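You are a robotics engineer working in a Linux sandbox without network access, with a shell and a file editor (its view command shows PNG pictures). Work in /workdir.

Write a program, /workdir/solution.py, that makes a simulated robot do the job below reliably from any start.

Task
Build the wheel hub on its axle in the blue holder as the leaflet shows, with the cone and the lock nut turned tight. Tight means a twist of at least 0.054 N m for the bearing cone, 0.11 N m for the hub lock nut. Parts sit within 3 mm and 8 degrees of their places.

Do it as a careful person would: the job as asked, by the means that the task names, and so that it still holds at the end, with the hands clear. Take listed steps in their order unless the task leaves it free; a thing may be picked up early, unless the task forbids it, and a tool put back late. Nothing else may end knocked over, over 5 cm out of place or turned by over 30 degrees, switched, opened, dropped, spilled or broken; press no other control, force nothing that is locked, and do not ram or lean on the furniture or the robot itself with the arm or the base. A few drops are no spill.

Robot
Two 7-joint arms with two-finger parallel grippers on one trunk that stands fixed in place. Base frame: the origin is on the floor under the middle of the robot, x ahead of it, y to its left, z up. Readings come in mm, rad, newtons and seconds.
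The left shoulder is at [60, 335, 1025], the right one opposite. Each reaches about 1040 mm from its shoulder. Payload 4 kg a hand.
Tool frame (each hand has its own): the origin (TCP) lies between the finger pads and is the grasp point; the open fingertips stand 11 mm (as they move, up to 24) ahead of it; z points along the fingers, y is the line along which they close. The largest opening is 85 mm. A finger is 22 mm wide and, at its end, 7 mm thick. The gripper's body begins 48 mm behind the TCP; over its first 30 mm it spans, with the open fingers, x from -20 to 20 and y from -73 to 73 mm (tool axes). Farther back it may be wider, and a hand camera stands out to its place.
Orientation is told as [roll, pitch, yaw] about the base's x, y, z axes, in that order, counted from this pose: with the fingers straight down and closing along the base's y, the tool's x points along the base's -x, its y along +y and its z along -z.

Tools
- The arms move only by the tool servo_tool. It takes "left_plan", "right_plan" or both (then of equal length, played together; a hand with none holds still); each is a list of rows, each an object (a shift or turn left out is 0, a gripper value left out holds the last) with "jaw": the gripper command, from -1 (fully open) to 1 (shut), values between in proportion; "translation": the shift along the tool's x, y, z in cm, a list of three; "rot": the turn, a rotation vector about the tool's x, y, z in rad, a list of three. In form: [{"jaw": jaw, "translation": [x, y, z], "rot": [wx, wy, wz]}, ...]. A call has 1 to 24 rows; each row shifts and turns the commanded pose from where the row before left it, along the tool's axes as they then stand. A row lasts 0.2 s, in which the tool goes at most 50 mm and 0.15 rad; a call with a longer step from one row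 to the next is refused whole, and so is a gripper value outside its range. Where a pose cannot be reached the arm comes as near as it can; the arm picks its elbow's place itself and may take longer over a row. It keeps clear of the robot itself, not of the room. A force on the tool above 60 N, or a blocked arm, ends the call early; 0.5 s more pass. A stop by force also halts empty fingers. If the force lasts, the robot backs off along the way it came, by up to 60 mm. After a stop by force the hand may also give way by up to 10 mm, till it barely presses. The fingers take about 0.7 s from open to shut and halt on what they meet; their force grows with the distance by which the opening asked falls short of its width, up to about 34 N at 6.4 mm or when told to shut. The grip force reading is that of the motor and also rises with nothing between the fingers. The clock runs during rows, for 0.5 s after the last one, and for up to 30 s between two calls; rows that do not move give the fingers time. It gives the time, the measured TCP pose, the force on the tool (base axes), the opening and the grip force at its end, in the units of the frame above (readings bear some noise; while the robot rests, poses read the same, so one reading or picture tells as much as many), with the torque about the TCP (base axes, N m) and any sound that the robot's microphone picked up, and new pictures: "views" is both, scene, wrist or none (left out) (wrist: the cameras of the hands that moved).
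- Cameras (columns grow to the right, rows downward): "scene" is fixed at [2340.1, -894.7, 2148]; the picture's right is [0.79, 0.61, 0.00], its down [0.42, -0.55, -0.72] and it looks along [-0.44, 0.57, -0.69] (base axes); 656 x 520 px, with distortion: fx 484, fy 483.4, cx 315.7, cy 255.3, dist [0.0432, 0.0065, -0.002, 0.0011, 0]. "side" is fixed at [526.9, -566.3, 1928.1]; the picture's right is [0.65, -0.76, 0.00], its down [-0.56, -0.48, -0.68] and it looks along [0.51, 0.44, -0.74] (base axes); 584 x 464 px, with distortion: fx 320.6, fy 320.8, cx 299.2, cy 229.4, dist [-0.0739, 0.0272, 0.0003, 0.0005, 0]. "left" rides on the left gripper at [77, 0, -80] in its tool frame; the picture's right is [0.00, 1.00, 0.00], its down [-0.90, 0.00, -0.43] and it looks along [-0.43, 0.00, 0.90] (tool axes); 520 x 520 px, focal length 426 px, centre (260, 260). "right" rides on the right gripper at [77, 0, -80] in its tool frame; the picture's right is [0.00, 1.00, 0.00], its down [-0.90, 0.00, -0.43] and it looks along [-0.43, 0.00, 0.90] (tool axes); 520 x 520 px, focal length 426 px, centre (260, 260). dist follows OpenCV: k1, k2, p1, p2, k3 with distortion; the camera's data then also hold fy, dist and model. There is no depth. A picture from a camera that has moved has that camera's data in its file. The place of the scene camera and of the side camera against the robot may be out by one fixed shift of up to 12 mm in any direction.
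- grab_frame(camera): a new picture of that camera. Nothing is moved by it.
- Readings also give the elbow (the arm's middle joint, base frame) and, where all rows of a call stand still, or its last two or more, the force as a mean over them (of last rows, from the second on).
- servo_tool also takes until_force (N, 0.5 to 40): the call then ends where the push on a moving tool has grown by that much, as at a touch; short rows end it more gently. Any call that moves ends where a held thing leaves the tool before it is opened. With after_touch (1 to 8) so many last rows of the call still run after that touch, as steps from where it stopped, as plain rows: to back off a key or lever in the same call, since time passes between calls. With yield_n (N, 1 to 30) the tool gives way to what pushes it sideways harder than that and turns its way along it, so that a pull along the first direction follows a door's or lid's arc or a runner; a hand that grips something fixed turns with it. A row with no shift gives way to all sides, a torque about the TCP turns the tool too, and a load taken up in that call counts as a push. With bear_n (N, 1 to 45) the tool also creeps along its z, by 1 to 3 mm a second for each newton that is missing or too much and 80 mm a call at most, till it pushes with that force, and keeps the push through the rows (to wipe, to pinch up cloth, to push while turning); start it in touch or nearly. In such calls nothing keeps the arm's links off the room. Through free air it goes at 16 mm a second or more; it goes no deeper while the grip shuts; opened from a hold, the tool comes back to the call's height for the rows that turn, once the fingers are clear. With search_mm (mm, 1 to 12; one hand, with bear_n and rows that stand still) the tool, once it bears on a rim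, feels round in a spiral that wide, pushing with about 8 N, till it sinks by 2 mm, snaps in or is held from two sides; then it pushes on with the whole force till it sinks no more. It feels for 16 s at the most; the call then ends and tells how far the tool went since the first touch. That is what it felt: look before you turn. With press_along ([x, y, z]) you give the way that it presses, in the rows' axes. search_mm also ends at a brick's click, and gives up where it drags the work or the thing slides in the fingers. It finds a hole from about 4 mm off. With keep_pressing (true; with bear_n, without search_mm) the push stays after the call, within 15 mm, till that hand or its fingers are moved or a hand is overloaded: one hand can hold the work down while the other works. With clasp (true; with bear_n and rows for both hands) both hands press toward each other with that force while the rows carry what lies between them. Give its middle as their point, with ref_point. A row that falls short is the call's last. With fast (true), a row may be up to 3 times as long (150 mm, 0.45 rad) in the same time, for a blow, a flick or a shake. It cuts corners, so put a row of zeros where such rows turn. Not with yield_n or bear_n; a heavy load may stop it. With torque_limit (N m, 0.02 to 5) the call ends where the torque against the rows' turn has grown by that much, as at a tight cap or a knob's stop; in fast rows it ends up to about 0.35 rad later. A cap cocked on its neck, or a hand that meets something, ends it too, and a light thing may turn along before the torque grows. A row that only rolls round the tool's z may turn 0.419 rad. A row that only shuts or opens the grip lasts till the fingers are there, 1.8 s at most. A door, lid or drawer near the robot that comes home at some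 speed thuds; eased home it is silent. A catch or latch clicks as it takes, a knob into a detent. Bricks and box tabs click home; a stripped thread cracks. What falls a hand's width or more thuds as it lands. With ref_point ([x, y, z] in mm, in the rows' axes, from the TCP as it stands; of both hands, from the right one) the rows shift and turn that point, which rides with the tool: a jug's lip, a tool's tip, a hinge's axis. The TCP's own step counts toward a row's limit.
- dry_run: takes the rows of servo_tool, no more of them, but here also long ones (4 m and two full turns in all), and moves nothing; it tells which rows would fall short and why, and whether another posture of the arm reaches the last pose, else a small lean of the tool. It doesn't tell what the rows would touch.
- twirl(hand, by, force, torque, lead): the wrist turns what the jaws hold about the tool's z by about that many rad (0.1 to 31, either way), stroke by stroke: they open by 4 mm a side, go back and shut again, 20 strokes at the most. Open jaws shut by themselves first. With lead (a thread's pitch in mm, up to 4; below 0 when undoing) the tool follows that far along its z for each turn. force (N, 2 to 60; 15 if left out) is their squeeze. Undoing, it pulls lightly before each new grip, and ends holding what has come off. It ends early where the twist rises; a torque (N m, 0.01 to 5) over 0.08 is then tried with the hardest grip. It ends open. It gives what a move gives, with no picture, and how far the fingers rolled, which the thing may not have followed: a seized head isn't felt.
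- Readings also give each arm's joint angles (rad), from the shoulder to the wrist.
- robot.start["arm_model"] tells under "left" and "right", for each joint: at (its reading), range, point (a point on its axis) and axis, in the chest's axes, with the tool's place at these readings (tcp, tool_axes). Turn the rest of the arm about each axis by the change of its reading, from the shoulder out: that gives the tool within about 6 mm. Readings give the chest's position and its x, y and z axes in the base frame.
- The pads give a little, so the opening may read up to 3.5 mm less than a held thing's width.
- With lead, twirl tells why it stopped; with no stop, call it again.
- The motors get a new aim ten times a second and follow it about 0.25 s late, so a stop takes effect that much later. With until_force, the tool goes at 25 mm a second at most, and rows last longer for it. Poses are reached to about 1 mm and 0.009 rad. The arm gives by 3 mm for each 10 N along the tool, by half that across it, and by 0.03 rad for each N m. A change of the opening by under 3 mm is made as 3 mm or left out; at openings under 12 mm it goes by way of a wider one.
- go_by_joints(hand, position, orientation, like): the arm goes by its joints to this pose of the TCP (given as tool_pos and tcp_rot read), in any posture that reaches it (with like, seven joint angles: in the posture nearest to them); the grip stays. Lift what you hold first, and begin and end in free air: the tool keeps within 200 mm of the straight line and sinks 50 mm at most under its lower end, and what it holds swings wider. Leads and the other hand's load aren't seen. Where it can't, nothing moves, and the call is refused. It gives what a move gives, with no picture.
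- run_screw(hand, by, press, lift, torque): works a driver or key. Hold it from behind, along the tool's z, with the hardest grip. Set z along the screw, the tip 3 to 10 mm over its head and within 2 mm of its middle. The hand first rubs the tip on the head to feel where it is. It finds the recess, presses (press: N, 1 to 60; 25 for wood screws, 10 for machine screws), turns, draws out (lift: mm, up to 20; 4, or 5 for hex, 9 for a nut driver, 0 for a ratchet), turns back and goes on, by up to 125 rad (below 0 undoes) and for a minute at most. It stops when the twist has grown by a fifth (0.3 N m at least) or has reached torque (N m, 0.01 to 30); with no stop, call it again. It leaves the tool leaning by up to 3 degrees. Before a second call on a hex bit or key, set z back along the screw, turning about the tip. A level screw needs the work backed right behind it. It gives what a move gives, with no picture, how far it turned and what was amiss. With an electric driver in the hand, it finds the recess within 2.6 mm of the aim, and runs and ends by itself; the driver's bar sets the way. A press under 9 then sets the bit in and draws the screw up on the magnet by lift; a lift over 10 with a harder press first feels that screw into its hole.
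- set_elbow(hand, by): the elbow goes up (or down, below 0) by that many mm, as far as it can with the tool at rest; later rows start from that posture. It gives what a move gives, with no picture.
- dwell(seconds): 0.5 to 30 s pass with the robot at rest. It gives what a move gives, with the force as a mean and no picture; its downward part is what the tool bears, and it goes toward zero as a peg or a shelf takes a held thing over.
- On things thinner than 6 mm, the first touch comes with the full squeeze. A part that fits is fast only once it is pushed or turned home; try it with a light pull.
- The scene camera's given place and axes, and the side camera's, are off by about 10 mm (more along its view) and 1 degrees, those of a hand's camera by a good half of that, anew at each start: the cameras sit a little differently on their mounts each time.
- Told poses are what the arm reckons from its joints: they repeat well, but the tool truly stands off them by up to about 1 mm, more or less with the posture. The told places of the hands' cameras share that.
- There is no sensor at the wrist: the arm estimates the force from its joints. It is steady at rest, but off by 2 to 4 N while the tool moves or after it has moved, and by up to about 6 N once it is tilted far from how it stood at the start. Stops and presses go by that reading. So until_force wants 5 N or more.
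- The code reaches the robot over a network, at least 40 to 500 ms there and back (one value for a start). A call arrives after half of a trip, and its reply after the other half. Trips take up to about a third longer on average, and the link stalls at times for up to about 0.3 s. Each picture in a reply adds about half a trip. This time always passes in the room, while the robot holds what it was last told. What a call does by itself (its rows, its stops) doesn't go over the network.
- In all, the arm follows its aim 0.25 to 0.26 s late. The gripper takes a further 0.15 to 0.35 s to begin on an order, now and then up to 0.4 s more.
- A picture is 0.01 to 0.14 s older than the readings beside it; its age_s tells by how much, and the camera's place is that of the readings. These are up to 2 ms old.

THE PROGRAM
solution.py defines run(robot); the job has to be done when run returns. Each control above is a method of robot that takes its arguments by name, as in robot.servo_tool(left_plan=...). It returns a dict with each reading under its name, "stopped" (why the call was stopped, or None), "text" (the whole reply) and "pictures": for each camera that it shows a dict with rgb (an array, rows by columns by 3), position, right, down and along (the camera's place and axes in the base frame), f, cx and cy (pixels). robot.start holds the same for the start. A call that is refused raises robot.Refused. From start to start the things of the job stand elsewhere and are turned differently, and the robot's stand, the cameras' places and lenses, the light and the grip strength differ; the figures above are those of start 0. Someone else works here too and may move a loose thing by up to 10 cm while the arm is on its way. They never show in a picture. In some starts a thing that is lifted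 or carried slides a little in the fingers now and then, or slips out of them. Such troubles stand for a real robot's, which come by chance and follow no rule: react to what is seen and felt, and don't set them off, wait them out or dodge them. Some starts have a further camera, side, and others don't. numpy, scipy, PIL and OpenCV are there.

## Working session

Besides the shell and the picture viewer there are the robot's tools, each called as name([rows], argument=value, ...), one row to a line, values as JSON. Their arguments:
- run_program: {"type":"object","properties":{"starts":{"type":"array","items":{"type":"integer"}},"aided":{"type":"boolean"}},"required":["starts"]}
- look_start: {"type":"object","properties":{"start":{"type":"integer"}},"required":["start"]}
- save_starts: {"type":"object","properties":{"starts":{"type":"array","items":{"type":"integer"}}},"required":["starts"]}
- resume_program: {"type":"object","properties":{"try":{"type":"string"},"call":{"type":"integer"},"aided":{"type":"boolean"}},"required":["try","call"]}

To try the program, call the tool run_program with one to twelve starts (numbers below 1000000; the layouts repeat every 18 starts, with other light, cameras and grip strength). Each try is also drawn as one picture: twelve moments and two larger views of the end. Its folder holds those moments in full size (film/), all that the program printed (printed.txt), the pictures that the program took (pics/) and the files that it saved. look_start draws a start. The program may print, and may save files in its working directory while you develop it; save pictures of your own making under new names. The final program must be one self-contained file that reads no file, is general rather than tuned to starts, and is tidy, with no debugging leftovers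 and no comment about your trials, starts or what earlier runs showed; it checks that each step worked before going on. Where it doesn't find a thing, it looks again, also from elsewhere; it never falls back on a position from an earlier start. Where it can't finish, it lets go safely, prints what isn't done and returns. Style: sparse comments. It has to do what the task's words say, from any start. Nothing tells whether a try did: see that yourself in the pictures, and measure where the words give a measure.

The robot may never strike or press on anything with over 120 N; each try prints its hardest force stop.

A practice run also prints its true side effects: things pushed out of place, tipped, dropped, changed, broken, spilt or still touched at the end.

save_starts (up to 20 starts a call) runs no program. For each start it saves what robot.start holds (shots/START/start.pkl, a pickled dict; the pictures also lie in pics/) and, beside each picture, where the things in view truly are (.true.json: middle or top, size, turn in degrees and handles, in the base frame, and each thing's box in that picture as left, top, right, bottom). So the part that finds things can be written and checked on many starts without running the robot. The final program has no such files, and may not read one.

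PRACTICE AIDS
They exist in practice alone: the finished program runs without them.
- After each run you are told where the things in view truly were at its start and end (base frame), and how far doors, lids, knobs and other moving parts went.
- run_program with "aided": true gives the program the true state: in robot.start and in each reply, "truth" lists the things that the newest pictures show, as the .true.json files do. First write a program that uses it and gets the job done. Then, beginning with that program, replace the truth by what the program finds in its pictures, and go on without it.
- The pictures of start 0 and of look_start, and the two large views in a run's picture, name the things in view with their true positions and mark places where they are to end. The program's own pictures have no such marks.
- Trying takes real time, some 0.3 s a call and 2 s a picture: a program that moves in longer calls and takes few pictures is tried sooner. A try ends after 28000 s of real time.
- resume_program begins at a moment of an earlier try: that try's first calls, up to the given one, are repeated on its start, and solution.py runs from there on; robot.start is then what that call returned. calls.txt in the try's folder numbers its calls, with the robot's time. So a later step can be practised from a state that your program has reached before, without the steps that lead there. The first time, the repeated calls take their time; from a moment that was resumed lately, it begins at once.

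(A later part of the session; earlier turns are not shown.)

run_program(starts=[6000,6001,6002,6003,6004,6005,6006,6007], aided=false)

```text
start 6000: the program ran to its end; ended at 975 s after 368 calls; force stops 0; side effects: none; picture: runs/041_start6000/film.png
truly, at the start (base frame, mm): hub axle middle [572.0, 273.0, 833.0], turned -75.0 degrees; dust ring middle [660.0, -66.0, 770.0], turned -112.0 degrees; ball cage middle [706.0, -84.0, 771.0], turned -112.0 degrees; hub shell middle [724.0, 241.0, 783.0], turned -16.0 degrees; ball cage middle [688.0, -131.0, 771.0], turned -112.0 degrees; dust ring middle [642.0, -112.0, 770.0], turned -112.0 degrees; brass spacer middle [623.0, -159.0, 770.0], turned -112.0 degrees; bearing cone middle [573.0, 146.0, 761.0], turned -121.0 degrees; hub lock nut middle [670.0, -177.0, 772.0], turned -112.0 degrees; hub parts board middle [688.0, -131.0, 762.0], turned -112.0 degrees; hand brush middle [750.0, -350.0, 789.0], turned 5.0 degrees; axle block middle [572.0, 273.0, 764.0], turned -75.0 degrees
truly, at the end (base frame, mm): hub axle middle [665.0, 80.0, 850.0], turned -95.0 degrees; hub shell middle [665.0, 80.0, 850.0], turned -16.0 degrees; dust ring middle [665.0, 80.0, 883.0], turned -80.0 degrees; brass spacer middle [665.0, 80.0, 897.0], turned -101.0 degrees; bearing cone middle [665.0, 80.0, 883.0], turned -103.0 degrees; hub lock nut middle [665.0, 80.0, 903.0], turned -145.0 degrees; axle block middle [572.0, 273.0, 764.0], turned -75.0 degrees; hub parts board middle [688.0, -131.0, 762.0], turned -112.0 degrees
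The hub is built, with the cone and the lock nut tight.

start 6001: the program ran to its end; ended at 1240 s after 425 calls; force stops 0; side effects: none; picture: runs/041_start6001/film.png
truly, at the start (base frame, mm): hub axle middle [367.0, 426.0, 833.0], turned -33.0 degrees; dust ring middle [532.0, 274.0, 770.0], turned -45.0 degrees; ball cage middle [568.0, 309.0, 771.0], turned -45.0 degrees; hub shell middle [522.0, 578.0, 783.0], turned 141.0 degrees; dust ring middle [567.0, 238.0, 770.0], turned -45.0 degrees; brass spacer middle [603.0, 203.0, 770.0], turned -45.0 degrees; bearing cone middle [639.0, 490.0, 761.0], turned -99.0 degrees; leaflet middle [298.0, 761.0, 883.0], turned -46.0 degrees; axle block middle [367.0, 426.0, 764.0], turned -33.0 degrees; hub parts board middle [603.0, 273.0, 762.0], turned -45.0 degrees
truly, at the end (base frame, mm): hub axle middle [485.0, 456.0, 850.0], turned -50.0 degrees; dust ring middle [485.0, 457.0, 883.0], turned -102.0 degrees; hub shell middle [485.0, 457.0, 850.0], turned 6.0 degrees; brass spacer middle [485.0, 456.0, 897.0], turned -4.0 degrees; bearing cone middle [485.0, 456.0, 883.0], turned -102.0 degrees; hub lock nut middle [485.0, 456.0, 903.0], turned -136.0 degrees; axle block middle [367.0, 426.0, 764.0], turned -33.0 degrees; leaflet middle [298.0, 761.0, 883.0], turned -46.0 degrees; hub parts board middle [603.0, 273.0, 762.0], turned -45.0 degrees
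The hub is built, with the cone and the lock nut tight.

start 6002: the program ran to its end; ended at 1083 s after 350 calls; force stops 0; side effects: none; picture: runs/041_start6002/film.png
truly, at the start (base frame, mm): hub axle middle [604.0, 246.0, 833.0], turned -67.0 degrees; dust ring middle [670.0, -48.0, 770.0], turned -121.0 degrees; ball cage middle [712.0, -74.0, 771.0], turned -121.0 degrees; hub shell middle [777.0, 120.0, 783.0], turned -164.0 degrees; ball cage middle [686.0, -116.0, 771.0], turned -121.0 degrees; dust ring middle [644.0, -90.0, 770.0], turned -121.0 degrees; brass spacer middle [618.0, -133.0, 770.0], turned -121.0 degrees; bearing cone middle [696.0, -193.0, 771.0], turned -153.0 degrees; hub lock nut middle [660.0, -159.0, 772.0], turned -121.0 degrees; hub parts board middle [686.0, -116.0, 762.0], turned -121.0 degrees; axle block middle [604.0, 246.0, 764.0], turned -67.0 degrees; hand brush middle [750.0, -350.0, 789.0], turned 5.0 degrees
truly, at the end (base frame, mm): hub axle middle [665.0, 80.0, 850.0], turned -95.0 degrees; hub shell middle [664.0, 79.0, 850.0], turned 177.0 degrees; dust ring middle [665.0, 79.0, 883.0], turned -93.0 degrees; brass spacer middle [665.0, 80.0, 897.0], turned -101.0 degrees; bearing cone middle [665.0, 80.0, 883.0], turned -126.0 degrees; hub lock nut middle [665.0, 80.0, 903.0], turned -139.0 degrees; axle block middle [604.0, 246.0, 764.0], turned -67.0 degrees; hub parts board middle [687.0, -116.0, 762.0], turned -122.0 degrees
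The hub is built, with the cone and the lock nut tight.

start 6003: the program ran to its end; ended at 954 s after 355 calls; force stops 0; side effects: none; picture: runs/041_start6003/film.png
truly, at the start (base frame, mm): hub axle middle [587.0, 189.0, 833.0], turned -70.0 degrees; dust ring middle [721.0, -53.0, 770.0], turned -106.0 degrees; ball cage middle [769.0, -66.0, 771.0], turned -106.0 degrees; hub shell middle [558.0, 79.0, 783.0], turned 18.0 degrees; ball cage middle [755.0, -114.0, 771.0], turned -106.0 degrees; dust ring middle [707.0, -101.0, 770.0], turned -106.0 degrees; brass spacer middle [693.0, -149.0, 770.0], turned -106.0 degrees; bearing cone middle [577.0, -31.0, 761.0], turned -155.0 degrees; hub lock nut middle [741.0, -163.0, 772.0], turned -106.0 degrees; axle block middle [587.0, 189.0, 764.0], turned -70.0 degrees
truly, at the end (base frame, mm): hub axle middle [665.0, 80.0, 850.0], turned -95.0 degrees; dust ring middle [665.0, 80.0, 883.0], turned -110.0 degrees; ball cage middle [665.0, 80.0, 823.0], turned -106.0 degrees; hub shell middle [665.0, 80.0, 850.0], turned 40.0 degrees; ball cage middle [665.0, 80.0, 876.0], turned -117.0 degrees; dust ring middle [665.0, 80.0, 816.0], turned -70.0 degrees; brass spacer middle [665.0, 80.0, 897.0], turned -97.0 degrees; bearing cone middle [665.0, 80.0, 883.0], turned -117.0 degrees; hub lock nut middle [665.0, 80.0, 903.0], turned -157.0 degrees; axle block middle [587.0, 189.0, 764.0], turned -70.0 degrees; hub parts board middle [755.0, -114.0, 762.0], turned -106.0 degrees
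The hub is built, with the cone and the lock nut tight.

start 6004: the program ran to its end; ended at 1048 s after 409 calls; force stops 0; side effects: none; picture: runs/041_start6004/film.png
truly, at the start (base frame, mm): hub axle middle [644.0, 255.0, 833.0], turned -79.0 degrees; dust ring middle [676.0, -72.0, 770.0], turned -72.0 degrees; ball cage middle [724.0, -56.0, 771.0], turned -72.0 degrees; hub shell middle [565.0, 7.0, 783.0], turned 16.0 degrees; ball cage middle [740.0, -103.0, 771.0], turned -72.0 degrees; dust ring middle [692.0, -119.0, 770.0], turned -72.0 degrees; brass spacer middle [708.0, -166.0, 770.0], turned -72.0 degrees; bearing cone middle [604.0, -83.0, 761.0], turned 109.0 degrees; hub lock nut middle [755.0, -151.0, 772.0], turned -72.0 degrees; hand brush middle [750.0, -350.0, 789.0], turned 5.0 degrees; axle block middle [644.0, 255.0, 764.0], turned -79.0 degrees; hub parts board middle [740.0, -103.0, 762.0], turned -72.0 degrees
truly, at the end (base frame, mm): hub axle middle [665.0, 80.0, 850.0], turned -95.0 degrees; dust ring middle [665.0, 80.0, 883.0], turned -76.0 degrees; hub shell middle [665.0, 79.0, 850.0], turned 46.0 degrees; dust ring middle [665.0, 79.0, 816.0], turned -86.0 degrees; brass spacer middle [665.0, 80.0, 897.0], turned -59.0 degrees; bearing cone middle [665.0, 80.0, 883.0], turned -169.0 degrees; hub lock nut middle [665.0, 80.0, 903.0], turned -78.0 degrees; axle block middle [644.0, 255.0, 764.0], turned -79.0 degrees; hub parts board middle [738.0, -104.0, 762.0], turned -72.0 degrees
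The hub is built, with the cone and the lock nut tight.

start 6005: the program ran to its end; ended at 961 s after 376 calls; force stops 0; side effects: none; picture: runs/041_start6005/film.png
truly, at the start (base frame, mm): hub axle middle [579.0, 256.0, 833.0], turned -111.0 degrees; dust ring middle [652.0, -71.0, 770.0], turned -97.0 degrees; ball cage middle [702.0, -77.0, 771.0], turned -97.0 degrees; hub shell middle [796.0, 141.0, 783.0], turned -31.0 degrees; ball cage middle [696.0, -127.0, 771.0], turned -97.0 degrees; dust ring middle [646.0, -121.0, 770.0], turned -97.0 degrees; brass spacer middle [640.0, -171.0, 770.0], turned -97.0 degrees; bearing cone middle [588.0, 35.0, 761.0], turned 14.0 degrees; hub lock nut middle [690.0, -177.0, 772.0], turned -97.0 degrees; axle block middle [579.0, 256.0, 764.0], turned -111.0 degrees; hub parts board middle [696.0, -127.0, 762.0], turned -97.0 degrees; hand brush middle [750.0, -350.0, 789.0], turned 5.0 degrees
truly, at the end (base frame, mm): hub axle middle [666.0, 80.0, 850.0], turned -155.0 degrees; dust ring middle [666.0, 80.0, 883.0], turned -135.0 degrees; hub shell middle [666.0, 80.0, 850.0], turned -75.0 degrees; brass spacer middle [666.0, 80.0, 897.0], turned -77.0 degrees; bearing cone middle [666.0, 80.0, 883.0], turned -12.0 degrees; hub lock nut middle [666.0, 80.0, 903.0], turned -62.0 degrees; axle block middle [579.0, 256.0, 764.0], turned -111.0 degrees; hub parts board middle [697.0, -126.0, 762.0], turned -97.0 degrees
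The hub is built, with the cone and the lock nut tight.

start 6006: the program ran to its end; ended at 1061 s after 439 calls; force stops 0; side effects: none; picture: runs/041_start6006/film.png
truly, at the start (base frame, mm): hub axle middle [583.0, 278.0, 833.0], turned -93.0 degrees; dust ring middle [573.0, -74.0, 770.0], turned -89.0 degrees; ball cage middle [623.0, -73.0, 771.0], turned -89.0 degrees; hub shell middle [814.0, -62.0, 783.0], turned -94.0 degrees; ball cage middle [623.0, -123.0, 771.0], turned -89.0 degrees; dust ring middle [573.0, -124.0, 770.0], turned -89.0 degrees; brass spacer middle [574.0, -174.0, 770.0], turned -89.0 degrees; bearing cone middle [773.0, 30.0, 761.0], turned 170.0 degrees; hub lock nut middle [624.0, -173.0, 772.0], turned -89.0 degrees; hub parts board middle [623.0, -123.0, 762.0], turned -89.0 degrees; axle block middle [583.0, 278.0, 764.0], turned -93.0 degrees; hand brush middle [750.0, -350.0, 789.0], turned 5.0 degrees; leaflet middle [743.0, 461.0, 883.0], turned -87.0 degrees
truly, at the end (base frame, mm): hub axle middle [666.0, 80.0, 850.0], turned -94.0 degrees; dust ring middle [665.0, 80.0, 883.0], turned -66.0 degrees; hub shell middle [665.0, 81.0, 850.0], turned -66.0 degrees; brass spacer middle [666.0, 80.0, 897.0], turned -70.0 degrees; bearing cone middle [666.0, 80.0, 883.0], turned -33.0 degrees; hub lock nut middle [666.0, 80.0, 903.0], turned -63.0 degrees; axle block middle [583.0, 278.0, 764.0], turned -93.0 degrees; leaflet middle [743.0, 461.0, 883.0], turned -87.0 degrees; hub parts board middle [624.0, -123.0, 762.0], turned -90.0 degrees
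The hub is built, with the cone and the lock nut tight.

start 6007: the program ran to its end; ended at 1025 s after 368 calls; force stops 0; side effects: none; picture: runs/041_start6007/film.png
truly, at the start (base frame, mm): hub axle middle [306.0, 482.0, 833.0], turned -45.0 degrees; dust ring middle [586.0, 333.0, 770.0], turned -23.0 degrees; ball cage middle [606.0, 379.0, 771.0], turned -23.0 degrees; hub shell middle [476.0, 565.0, 783.0], turned 105.0 degrees; ball cage middle [652.0, 360.0, 771.0], turned -23.0 degrees; dust ring middle [633.0, 313.0, 770.0], turned -23.0 degrees; bearing cone middle [451.0, 363.0, 761.0], turned -57.0 degrees; hub lock nut middle [698.0, 340.0, 772.0], turned -23.0 degrees; axle block middle [306.0, 482.0, 764.0], turned -45.0 degrees; hub parts board middle [652.0, 360.0, 762.0], turned -23.0 degrees; leaflet middle [283.0, 810.0, 883.0], turned -41.0 degrees
truly, at the end (base frame, mm): hub axle middle [484.0, 456.0, 850.0], turned -50.0 degrees; dust ring middle [484.0, 457.0, 817.0], turned 6.0 degrees; hub shell middle [485.0, 457.0, 850.0], turned -53.0 degrees; dust ring middle [485.0, 456.0, 883.0], turned -82.0 degrees; brass spacer middle [485.0, 456.0, 897.0], turned -10.0 degrees; bearing cone middle [484.0, 456.0, 883.0], turned 26.0 degrees; hub lock nut middle [484.0, 456.0, 903.0], turned -16.0 degrees; axle block middle [306.0, 482.0, 764.0], turned -45.0 degrees; leaflet middle [283.0, 810.0, 883.0], turned -41.0 degrees; hub parts board middle [651.0, 360.0, 762.0], turned -23.0 degrees
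The hub is built, with the cone and the lock nut tight.
```

View /workdir/runs/041_start6001/film.png

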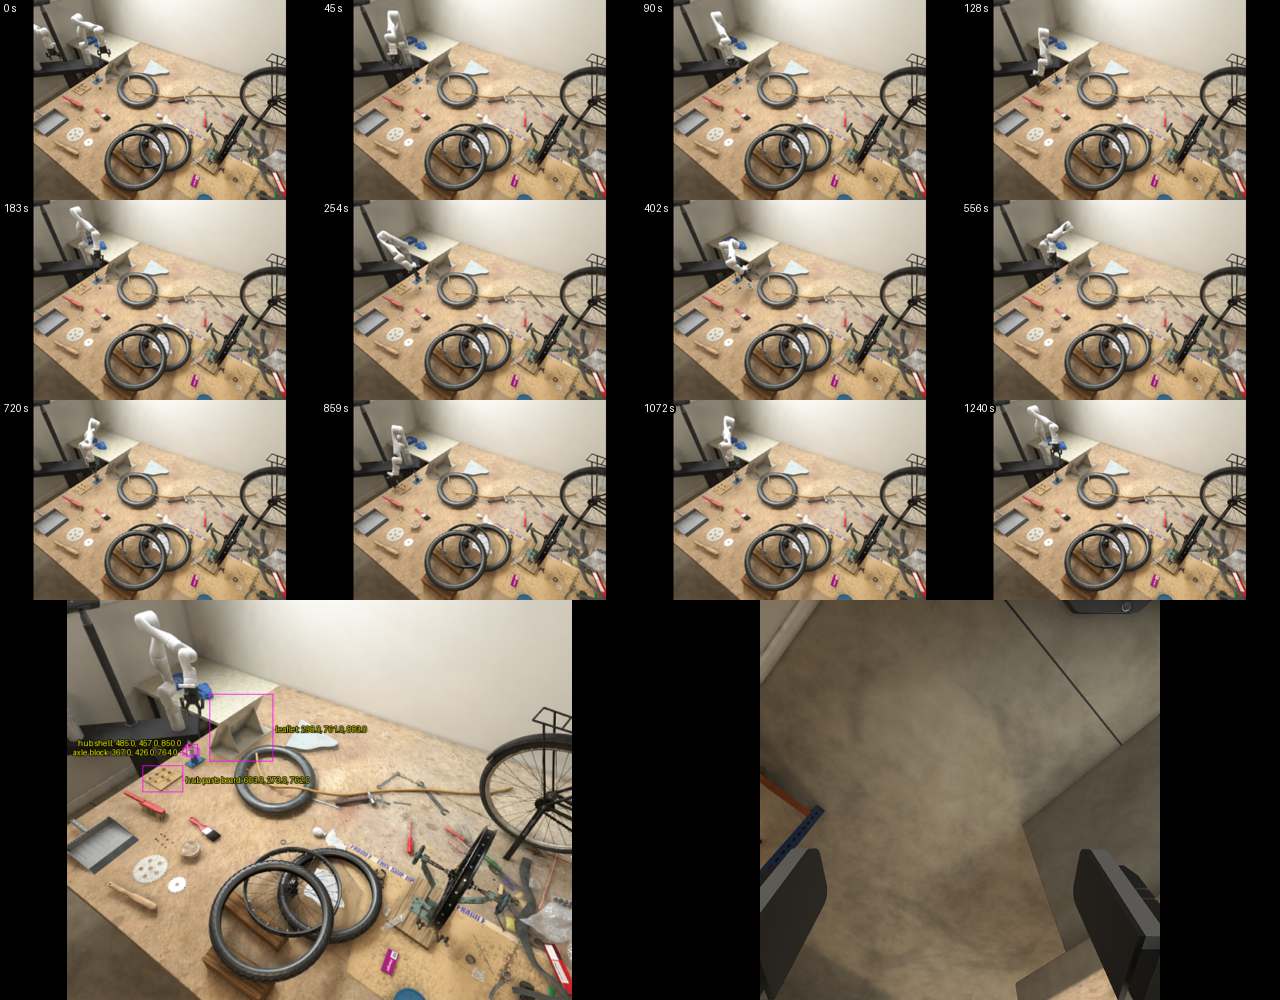

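```bash
cd /workdir && ls runs/041_start6001 && for d in runs/041_*; do echo == $d; grep -n -i -E "twirl|left the tool|thud|crack" $d/calls.txt | cut -c1-260 | tail -22; done | head -150
```

```text
calls.txt
film
film.png
pics
printed.txt
solution.py
== runs/041_start6000
244:244 461.4 s twirl
250:250 499.8 s twirl
252:252 532.8 s twirl
258:258 571.1 s twirl
260:260 584.2 s twirl
264:264 599.7 s twirl
332:332 749.2 s twirl
337:337 786.5 s twirl
339:339 820.2 s twirl
341:341 853.9 s twirl
347:347 892.4 s twirl
349:349 925.8 s twirl
355:355 945.8 s twirl
361:361 963.7 s twirl
== runs/041_start6001
300:300 685.0 s twirl
303:303 720.0 s twirl
305:305 753.3 s twirl
311:311 792.4 s twirl
313:313 815.8 s twirl
315:315 829.2 s twirl
388:388 999.6 s twirl
394:394 1038.5 s twirl
396:396 1071.9 s twirl
399:399 1106.2 s twirl
405:405 1144.8 s twirl
407:407 1178.2 s twirl
413:413 1209.0 s twirl
418:418 1226.8 s twirl
== runs/041_start6002
228:228 505.5 s twirl
230:230 539.9 s twirl
232:232 573.7 s twirl
235:235 609.1 s twirl
238:238 645.8 s twirl
244:244 664.6 s twirl
246:246 677.9 s twirl
316:316 846.6 s twirl
318:318 880.4 s twirl
324:324 919.9 s twirl
330:330 959.5 s twirl
332:332 994.4 s twirl
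338:338 1041.2 s twirl
341:341 1057.0 s twirl
343:343 1070.2 s twirl
== runs/041_start6003
239:239 453.0 s twirl
242:242 487.8 s twirl
248:248 526.7 s twirl
250:250 560.3 s twirl
252:252 573.8 s twirl
254:254 586.6 s twirl
314:314 724.1 s twirl
320:320 762.3 s twirl
324:324 797.8 s twirl
326:326 830.8 s twirl
332:332 869.1 s twirl
338:338 907.6 s twirl
342:342 925.4 s twirl
348:348 943.0 s twirl
== runs/041_start6004
270:270 513.8 s twirl
276:276 552.2 s twirl
281:281 589.4 s twirl
287:287 627.7 s twirl
293:293 645.7 s twirl
297:297 660.7 s twirl
374:374 818.8 s twirl
379:379 855.8 s twirl
381:381 888.9 s twirl
386:386 925.4 s twirl
389:389 959.7 s twirl
395:395 996.3 s twirl
397:397 1020.9 s twirl
402:402 1037.2 s twirl
== runs/041_start6005
249:249 460.1 s twirl
255:255 508.5 s twirl
261:261 547.6 s twirl
266:266 582.4 s twirl
268:268 595.2 s twirl
339:339 749.6 s twirl
345:345 787.7 s twirl
350:350 824.3 s twirl
356:356 862.0 s twirl
362:362 900.3 s twirl
365:365 933.5 s twirl
369:369 948.7 s twirl
== runs/041_start6006
324:324 562.3 s twirl
327:327 596.8 s twirl
330:330 631.8 s twirl
335:335 668.7 s twirl
337:337 695.1 s twirl
339:339 708.1 s twirl
410:410 854.3 s twirl
412:412 887.1 s twirl
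416:416 922.5 s twirl
422:422 960.5 s twirl
424:424 993.4 s twirl
426:426 1025.0 s twirl
432:432 1051.2 s twirl
== runs/041_start6007
246:246 487.1 s twirl
252:252 525.1 s twirl
257:257 561.3 s twirl
259:259 593.9 s twirl
265:265 636.5 s twirl
271:271 655.1 s twirl
336:336 795.6 s twirl
339:339 830.2 s twirl
345:345 867.7 s twirl
351:351 905.9 s twirl
353:353 938.9 s twirl
355:355 971.9 s twirl
359:359 1000.5 s twirl
361:361 1013.5 s twirl
```

run_program(starts=[6008,6009,6010,6011,6012,6013,6014,6015], aided=false)

```text
start 6008: the program ran to its end; ended at 1222 s after 421 calls; force stops 0; side effects: none; picture: runs/042_start6008/film.png
truly, at the start (base frame, mm): hub axle middle [338.0, 460.0, 833.0], turned -31.0 degrees; dust ring middle [492.0, 359.0, 770.0], turned -69.0 degrees; ball cage middle [538.0, 376.0, 771.0], turned -69.0 degrees; hub shell middle [551.0, 601.0, 783.0], turned 5.0 degrees; ball cage middle [556.0, 330.0, 771.0], turned -69.0 degrees; dust ring middle [509.0, 312.0, 770.0], turned -69.0 degrees; brass spacer middle [527.0, 265.0, 770.0], turned -69.0 degrees; bearing cone middle [458.0, 455.0, 771.0], turned -171.0 degrees; hub lock nut middle [574.0, 283.0, 772.0], turned -69.0 degrees; axle block middle [338.0, 460.0, 764.0], turned -31.0 degrees; hub parts board middle [556.0, 330.0, 762.0], turned -69.0 degrees
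truly, at the end (base frame, mm): hub axle middle [449.0, 491.0, 850.0], turned -49.0 degrees; dust ring middle [449.0, 491.0, 883.0], turned -143.0 degrees; hub shell middle [449.0, 491.0, 850.0], turned -24.0 degrees; brass spacer middle [449.0, 491.0, 897.0], turned -22.0 degrees; bearing cone middle [449.0, 491.0, 883.0], turned -170.0 degrees; hub lock nut middle [449.0, 491.0, 903.0], turned -49.0 degrees; axle block middle [338.0, 460.0, 764.0], turned -31.0 degrees; hub parts board middle [556.0, 330.0, 762.0], turned -69.0 degrees
The hub is built, with the cone and the lock nut tight.

start 6009: the program ran to its end; ended at 954 s after 344 calls; force stops 0; side effects: none; picture: runs/042_start6009/film.png
truly, at the start (base frame, mm): hub axle middle [313.0, 515.0, 833.0], turned -47.0 degrees; dust ring middle [521.0, 319.0, 770.0], turned -44.0 degrees; ball cage middle [555.0, 355.0, 771.0], turned -44.0 degrees; hub shell middle [174.0, 562.0, 783.0], turned -6.0 degrees; ball cage middle [591.0, 320.0, 771.0], turned -44.0 degrees; dust ring middle [556.0, 284.0, 770.0], turned -44.0 degrees; brass spacer middle [592.0, 249.0, 770.0], turned -44.0 degrees; bearing cone middle [685.0, 487.0, 761.0], turned 64.0 degrees; hub lock nut middle [627.0, 285.0, 772.0], turned -44.0 degrees; axle block middle [313.0, 515.0, 764.0], turned -47.0 degrees; hub parts board middle [591.0, 320.0, 762.0], turned -44.0 degrees
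truly, at the end (base frame, mm): hub axle middle [449.0, 491.0, 850.0], turned -50.0 degrees; dust ring middle [448.0, 490.0, 883.0], turned 10.0 degrees; hub shell middle [448.0, 490.0, 850.0], turned -15.0 degrees; brass spacer middle [449.0, 491.0, 897.0], turned 26.0 degrees; bearing cone middle [449.0, 491.0, 883.0], turned 65.0 degrees; hub lock nut middle [449.0, 491.0, 903.0], turned -128.0 degrees; axle block middle [313.0, 515.0, 764.0], turned -47.0 degrees; hub parts board middle [591.0, 319.0, 762.0], turned -44.0 degrees
The hub is built, with the cone and the lock nut tight.

start 6010: the program ran to its end; ended at 949 s after 369 calls; force stops 0; side effects: none; picture: runs/042_start6010/film.png
truly, at the start (base frame, mm): hub axle middle [602.0, 225.0, 833.0], turned -88.0 degrees; dust ring middle [621.0, -77.0, 770.0], turned -75.0 degrees; ball cage middle [670.0, -64.0, 771.0], turned -75.0 degrees; hub shell middle [725.0, 154.0, 783.0], turned -62.0 degrees; ball cage middle [682.0, -112.0, 771.0], turned -75.0 degrees; dust ring middle [634.0, -125.0, 770.0], turned -75.0 degrees; brass spacer middle [647.0, -174.0, 770.0], turned -75.0 degrees; bearing cone middle [771.0, -168.0, 771.0], turned 139.0 degrees; hub lock nut middle [695.0, -161.0, 772.0], turned -75.0 degrees; axle block middle [602.0, 225.0, 764.0], turned -88.0 degrees; hub parts board middle [682.0, -112.0, 762.0], turned -75.0 degrees
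truly, at the end (base frame, mm): hub axle middle [665.0, 80.0, 850.0], turned -95.0 degrees; dust ring middle [665.0, 80.0, 883.0], turned -46.0 degrees; hub shell middle [665.0, 80.0, 850.0], turned -75.0 degrees; brass spacer middle [665.0, 80.0, 897.0], turned -59.0 degrees; bearing cone middle [665.0, 80.0, 883.0], turned 105.0 degrees; hub lock nut middle [665.0, 80.0, 903.0], turned -62.0 degrees; axle block middle [602.0, 225.0, 764.0], turned -88.0 degrees; hub parts board middle [682.0, -113.0, 762.0], turned -75.0 degrees
The hub is built, with the cone and the lock nut tight.

start 6011: the program ran to its end; ended at 990 s after 362 calls; force stops 0; side effects: none; picture: runs/042_start6011/film.png
truly, at the start (base frame, mm): hub axle middle [568.0, 137.0, 833.0], turned -115.0 degrees; dust ring middle [562.0, -55.0, 770.0], turned -91.0 degrees; ball cage middle [612.0, -56.0, 771.0], turned -91.0 degrees; hub shell middle [784.0, 45.0, 783.0], turned 37.0 degrees; ball cage middle [611.0, -106.0, 771.0], turned -91.0 degrees; dust ring middle [561.0, -105.0, 770.0], turned -91.0 degrees; brass spacer middle [560.0, -155.0, 770.0], turned -91.0 degrees; bearing cone middle [762.0, -112.0, 761.0], turned -131.0 degrees; hub lock nut middle [610.0, -156.0, 772.0], turned -91.0 degrees; axle block middle [568.0, 137.0, 764.0], turned -115.0 degrees; hub parts board middle [611.0, -106.0, 762.0], turned -91.0 degrees
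truly, at the end (base frame, mm): hub axle middle [666.0, 80.0, 850.0], turned -95.0 degrees; dust ring middle [666.0, 80.0, 883.0], turned -48.0 degrees; hub shell middle [666.0, 79.0, 850.0], turned 30.0 degrees; brass spacer middle [666.0, 80.0, 897.0], turned -59.0 degrees; bearing cone middle [666.0, 80.0, 883.0], turned -128.0 degrees; hub lock nut middle [666.0, 80.0, 903.0], turned -89.0 degrees; axle block middle [567.0, 137.0, 764.0], turned -115.0 degrees; leaflet middle [756.0, 439.0, 883.0], turned -91.0 degrees; hub parts board middle [611.0, -106.0, 762.0], turned -91.0 degrees
The hub is built, with the cone and the lock nut tight.

start 6012: the program ran to its end; ended at 967 s after 359 calls; force stops 0; side effects: none; picture: runs/042_start6012/film.png
truly, at the start (base frame, mm): hub axle middle [568.0, 239.0, 833.0], turned -70.0 degrees; dust ring middle [590.0, -45.0, 770.0], turned -99.0 degrees; ball cage middle [639.0, -52.0, 771.0], turned -99.0 degrees; hub shell middle [781.0, 88.0, 783.0], turned 153.0 degrees; ball cage middle [632.0, -102.0, 771.0], turned -99.0 degrees; dust ring middle [582.0, -94.0, 770.0], turned -99.0 degrees; brass spacer middle [575.0, -144.0, 770.0], turned -99.0 degrees; bearing cone middle [711.0, -57.0, 771.0], turned -50.0 degrees; hub lock nut middle [624.0, -151.0, 772.0], turned -99.0 degrees; axle block middle [568.0, 239.0, 764.0], turned -70.0 degrees; hub parts board middle [632.0, -102.0, 762.0], turned -99.0 degrees
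truly, at the end (base frame, mm): hub axle middle [666.0, 80.0, 850.0], turned -94.0 degrees; dust ring middle [665.0, 80.0, 883.0], turned -84.0 degrees; ball cage middle [665.0, 79.0, 876.0], turned -75.0 degrees; hub shell middle [665.0, 79.0, 850.0], turned 156.0 degrees; ball cage middle [665.0, 80.0, 823.0], turned -91.0 degrees; dust ring middle [665.0, 80.0, 816.0], turned -53.0 degrees; brass spacer middle [666.0, 80.0, 897.0], turned -65.0 degrees; bearing cone middle [666.0, 80.0, 883.0], turned 145.0 degrees; hub lock nut middle [666.0, 80.0, 903.0], turned -67.0 degrees; axle block middle [568.0, 239.0, 764.0], turned -70.0 degrees; hub parts board middle [632.0, -102.0, 762.0], turned -99.0 degrees; leaflet middle [682.0, 528.0, 883.0], turned -78.0 degrees
The hub is built, with the cone and the lock nut tight.

start 6013: the program ran to its end; ended at 1044 s after 401 calls; force stops 0; side effects: none; picture: runs/042_start6013/film.png
truly, at the start (base frame, mm): hub axle middle [299.0, 519.0, 833.0], turned -38.0 degrees; dust ring middle [589.0, 417.0, 770.0], turned -59.0 degrees; ball cage middle [632.0, 442.0, 771.0], turned -59.0 degrees; hub shell middle [490.0, 611.0, 783.0], turned -67.0 degrees; ball cage middle [658.0, 400.0, 771.0], turned -59.0 degrees; dust ring middle [615.0, 374.0, 770.0], turned -59.0 degrees; bearing cone middle [369.0, 566.0, 761.0], turned -23.0 degrees; hub lock nut middle [684.0, 357.0, 772.0], turned -59.0 degrees; axle block middle [299.0, 519.0, 764.0], turned -38.0 degrees
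truly, at the end (base frame, mm): hub axle middle [450.0, 492.0, 850.0], turned -50.0 degrees; dust ring middle [450.0, 492.0, 883.0], turned -44.0 degrees; hub shell middle [450.0, 492.0, 850.0], turned -169.0 degrees; brass spacer middle [450.0, 492.0, 897.0], turned -29.0 degrees; bearing cone middle [450.0, 492.0, 883.0], turned -46.0 degrees; hub lock nut middle [450.0, 492.0, 903.0], turned -126.0 degrees; axle block middle [299.0, 519.0, 764.0], turned -38.0 degrees; leaflet middle [183.0, 831.0, 883.0], turned -37.0 degrees; hub parts board middle [658.0, 400.0, 762.0], turned -59.0 degrees
The hub is built, with the cone and the lock nut tight.

start 6014: the program ran to its end; ended at 974 s after 350 calls; force stops 0; side effects: none; picture: runs/042_start6014/film.png
truly, at the start (base frame, mm): hub axle middle [598.0, 262.0, 833.0], turned -124.0 degrees; dust ring middle [633.0, -34.0, 770.0], turned -88.0 degrees; ball cage middle [683.0, -33.0, 771.0], turned -88.0 degrees; hub shell middle [769.0, 193.0, 783.0], turned 165.0 degrees; ball cage middle [684.0, -83.0, 771.0], turned -88.0 degrees; dust ring middle [634.0, -84.0, 770.0], turned -88.0 degrees; brass spacer middle [636.0, -134.0, 770.0], turned -88.0 degrees; bearing cone middle [681.0, 254.0, 761.0], turned 157.0 degrees; hub lock nut middle [686.0, -133.0, 772.0], turned -88.0 degrees; axle block middle [598.0, 262.0, 764.0], turned -124.0 degrees; hub parts board middle [684.0, -83.0, 762.0], turned -88.0 degrees
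truly, at the end (base frame, mm): hub axle middle [665.0, 130.0, 850.0], turned -155.0 degrees; dust ring middle [665.0, 130.0, 883.0], turned -60.0 degrees; hub shell middle [665.0, 130.0, 850.0], turned 148.0 degrees; brass spacer middle [665.0, 130.0, 897.0], turned -65.0 degrees; bearing cone middle [665.0, 130.0, 883.0], turned 172.0 degrees; hub lock nut middle [665.0, 130.0, 903.0], turned -78.0 degrees; axle block middle [598.0, 262.0, 764.0], turned -124.0 degrees; hub parts board middle [683.0, -83.0, 762.0], turned -89.0 degrees
The hub is built, with the cone and the lock nut tight.

start 6015: the program ran to its end; ended at 967 s after 348 calls; force stops 0; side effects: none; picture: runs/042_start6015/film.png
truly, at the start (base frame, mm): hub axle middle [586.0, 219.0, 833.0], turned -96.0 degrees; dust ring middle [618.0, -77.0, 770.0], turned -102.0 degrees; ball cage middle [667.0, -88.0, 771.0], turned -102.0 degrees; hub shell middle [563.0, 127.0, 783.0], turned 154.0 degrees; ball cage middle [656.0, -137.0, 771.0], turned -102.0 degrees; dust ring middle [607.0, -126.0, 770.0], turned -102.0 degrees; brass spacer middle [597.0, -175.0, 770.0], turned -102.0 degrees; bearing cone middle [560.0, 26.0, 761.0], turned 83.0 degrees; hub lock nut middle [646.0, -186.0, 772.0], turned -102.0 degrees; hand brush middle [750.0, -350.0, 789.0], turned 5.0 degrees; hub parts board middle [656.0, -137.0, 762.0], turned -102.0 degrees; axle block middle [586.0, 219.0, 764.0], turned -96.0 degrees; dustpan middle [720.0, -630.0, 782.0], turned 0.0 degrees
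truly, at the end (base frame, mm): hub axle middle [665.0, 80.0, 850.0], turned -95.0 degrees; hub shell middle [664.0, 79.0, 850.0], turned -171.0 degrees; dust ring middle [665.0, 80.0, 883.0], turned -85.0 degrees; brass spacer middle [665.0, 80.0, 897.0], turned -93.0 degrees; bearing cone middle [665.0, 80.0, 883.0], turned 111.0 degrees; hub lock nut middle [665.0, 80.0, 903.0], turned -146.0 degrees; axle block middle [586.0, 219.0, 764.0], turned -96.0 degrees; hub parts board middle [655.0, -139.0, 762.0], turned -102.0 degrees; leaflet middle [688.0, 522.0, 883.0], turned -77.0 degrees
The hub is built, with the cone and the lock nut tight.
```

```bash
cd /workdir && cat cs.py; head -30 runs/041_start6006/calls.txt; ls runs/041_start6006/pics | head -8; for d in runs/041_* runs/042_*; do echo $d $(ls $d/pics/*.png | wc -l) $(grep -c grab_frame $d/calls.txt) $(awk '{print $4}' $d/calls.txt | sort | uniq -c | tr '\n' ' ') ; cat $d/printed.txt; done
```

```text
# contact sheet of a run's wrist pictures
import sys, glob, cv2, numpy as np, re
run, out = sys.argv[1:3]
lo, hi = (int(x) for x in sys.argv[3:5]) if len(sys.argv) > 4 else (0, 9999)
size = int(sys.argv[5]) if len(sys.argv) > 5 else 150
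fs = [f for f in sorted(glob.glob(run + "/pics/*left*.png"))][lo:hi]
ims = []
for i, f in enumerate(fs):
    im = cv2.resize(cv2.imread(f), (size, size), interpolation=cv2.INTER_AREA)
    cv2.putText(im, f"{i+lo}:{f.split('/')[-1][:3]}", (2, 12), 0, 0.42, (0, 255, 255), 1); ims.append(im)
n = 1650 // size
ims += [np.zeros_like(ims[0])] * (-len(ims) % n)
cv2.imwrite(out, np.vstack([np.hstack(ims[i:i + n]) for i in range(0, len(ims), n)]))
print(len(fs))
1 2.7 s servo_tool
2 3.8 s servo_tool
3 5.6 s servo_tool
4 5.6 s grab_frame
5 8.2 s servo_tool
6 8.2 s grab_frame
7 10.8 s servo_tool
8 10.9 s grab_frame
9 12.1 s servo_tool
10 15.8 s servo_tool
11 15.9 s grab_frame
12 18.6 s servo_tool
13 18.7 s grab_frame
14 21.5 s servo_tool
15 21.5 s grab_frame
16 24.3 s servo_tool
17 24.4 s grab_frame
18 35.1 s servo_tool
19 37.9 s servo_tool
20 38.0 s grab_frame
21 40.2 s servo_tool
22 40.2 s grab_frame
23 41.5 s servo_tool
24 43.9 s servo_tool
25 43.9 s grab_frame
26 46.1 s servo_tool
27 46.2 s grab_frame
28 47.4 s servo_tool
29 49.6 s servo_tool
30 49.6 s grab_frame
000_left.json
000_left.png
000_right.json
000_right.png
000_scene.json
000_scene.png
000_side.json
000_side.png
runs/041_start6000 64 60 60 grab_frame 294 servo_tool 14 twirl
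The hub is built, with the cone and the lock nut tight.
runs/041_start6001 80 76 76 grab_frame 335 servo_tool 14 twirl
The hub is built, with the cone and the lock nut tight.
runs/041_start6002 64 60 60 grab_frame 275 servo_tool 15 twirl
The hub is built, with the cone and the lock nut tight.
runs/041_start6003 64 60 60 grab_frame 281 servo_tool 14 twirl
The hub is built, with the cone and the lock nut tight.
runs/041_start6004 73 69 69 grab_frame 326 servo_tool 14 twirl
The hub is built, with the cone and the lock nut tight.
runs/041_start6005 64 60 60 grab_frame 304 servo_tool 12 twirl
The hub is built, with the cone and the lock nut tight.
runs/041_start6006 75 71 71 grab_frame 355 servo_tool 13 twirl
The hub is built, with the cone and the lock nut tight.
runs/041_start6007 64 60 60 grab_frame 294 servo_tool 14 twirl
The hub is built, with the cone and the lock nut tight.
runs/042_start6008 80 76 76 grab_frame 331 servo_tool 14 twirl
The hub is built, with the cone and the lock nut tight.
runs/042_start6009 64 60 60 grab_frame 270 servo_tool 14 twirl
The hub is built, with the cone and the lock nut tight.
runs/042_start6010 64 60 60 grab_frame 296 servo_tool 13 twirl
The hub is built, with the cone and the lock nut tight.
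runs/042_start6011 64 60 60 grab_frame 289 servo_tool 13 twirl
The hub is built, with the cone and the lock nut tight.
runs/042_start6012 64 60 60 grab_frame 286 servo_tool 13 twirl
The hub is built, with the cone and the lock nut tight.
runs/042_start6013 75 71 71 grab_frame 316 servo_tool 14 twirl
The hub is built, with the cone and the lock nut tight.
runs/042_start6014 64 60 60 grab_frame 276 servo_tool 14 twirl
The hub is built, with the cone and the lock nut tight.
runs/042_start6015 64 60 60 grab_frame 275 servo_tool 13 twirl
The hub is built, with the cone and the lock nut tight.
```

```bash
cd /workdir && cat > fin.py <<'EOF'
import sys, glob, cv2, numpy as np
ims=[]
for d in sorted(sum([glob.glob(f"runs/{r}_start*") for r in sys.argv[2:]], [])):
    f=sorted(glob.glob(d+"/pics/*left*.png"))[-1]
    im=cv2.imread(f)
    im=cv2.resize(im[40:360,200:520],(400,400),interpolation=cv2.INTER_CUBIC)
    cv2.putText(im,d[-4:],(4,18),0,0.6,(0,255,255),2); ims.append(im)
ims+=[np.zeros_like(ims[0])]*(-len(ims)%4)
cv2.imwrite(sys.argv[1],np.vstack([np.hstack(ims[i:i+4]) for i in range(0,len(ims),4)]))
EOF
python3 fin.py v/fin_a.png 041 042; for r in 041_start6001 041_start6004 041_start6006 042_start6008 042_start6013; do python3 cs.py runs/$r v/cs_$r.png; done
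```

```text
77
70
72
77
72
```

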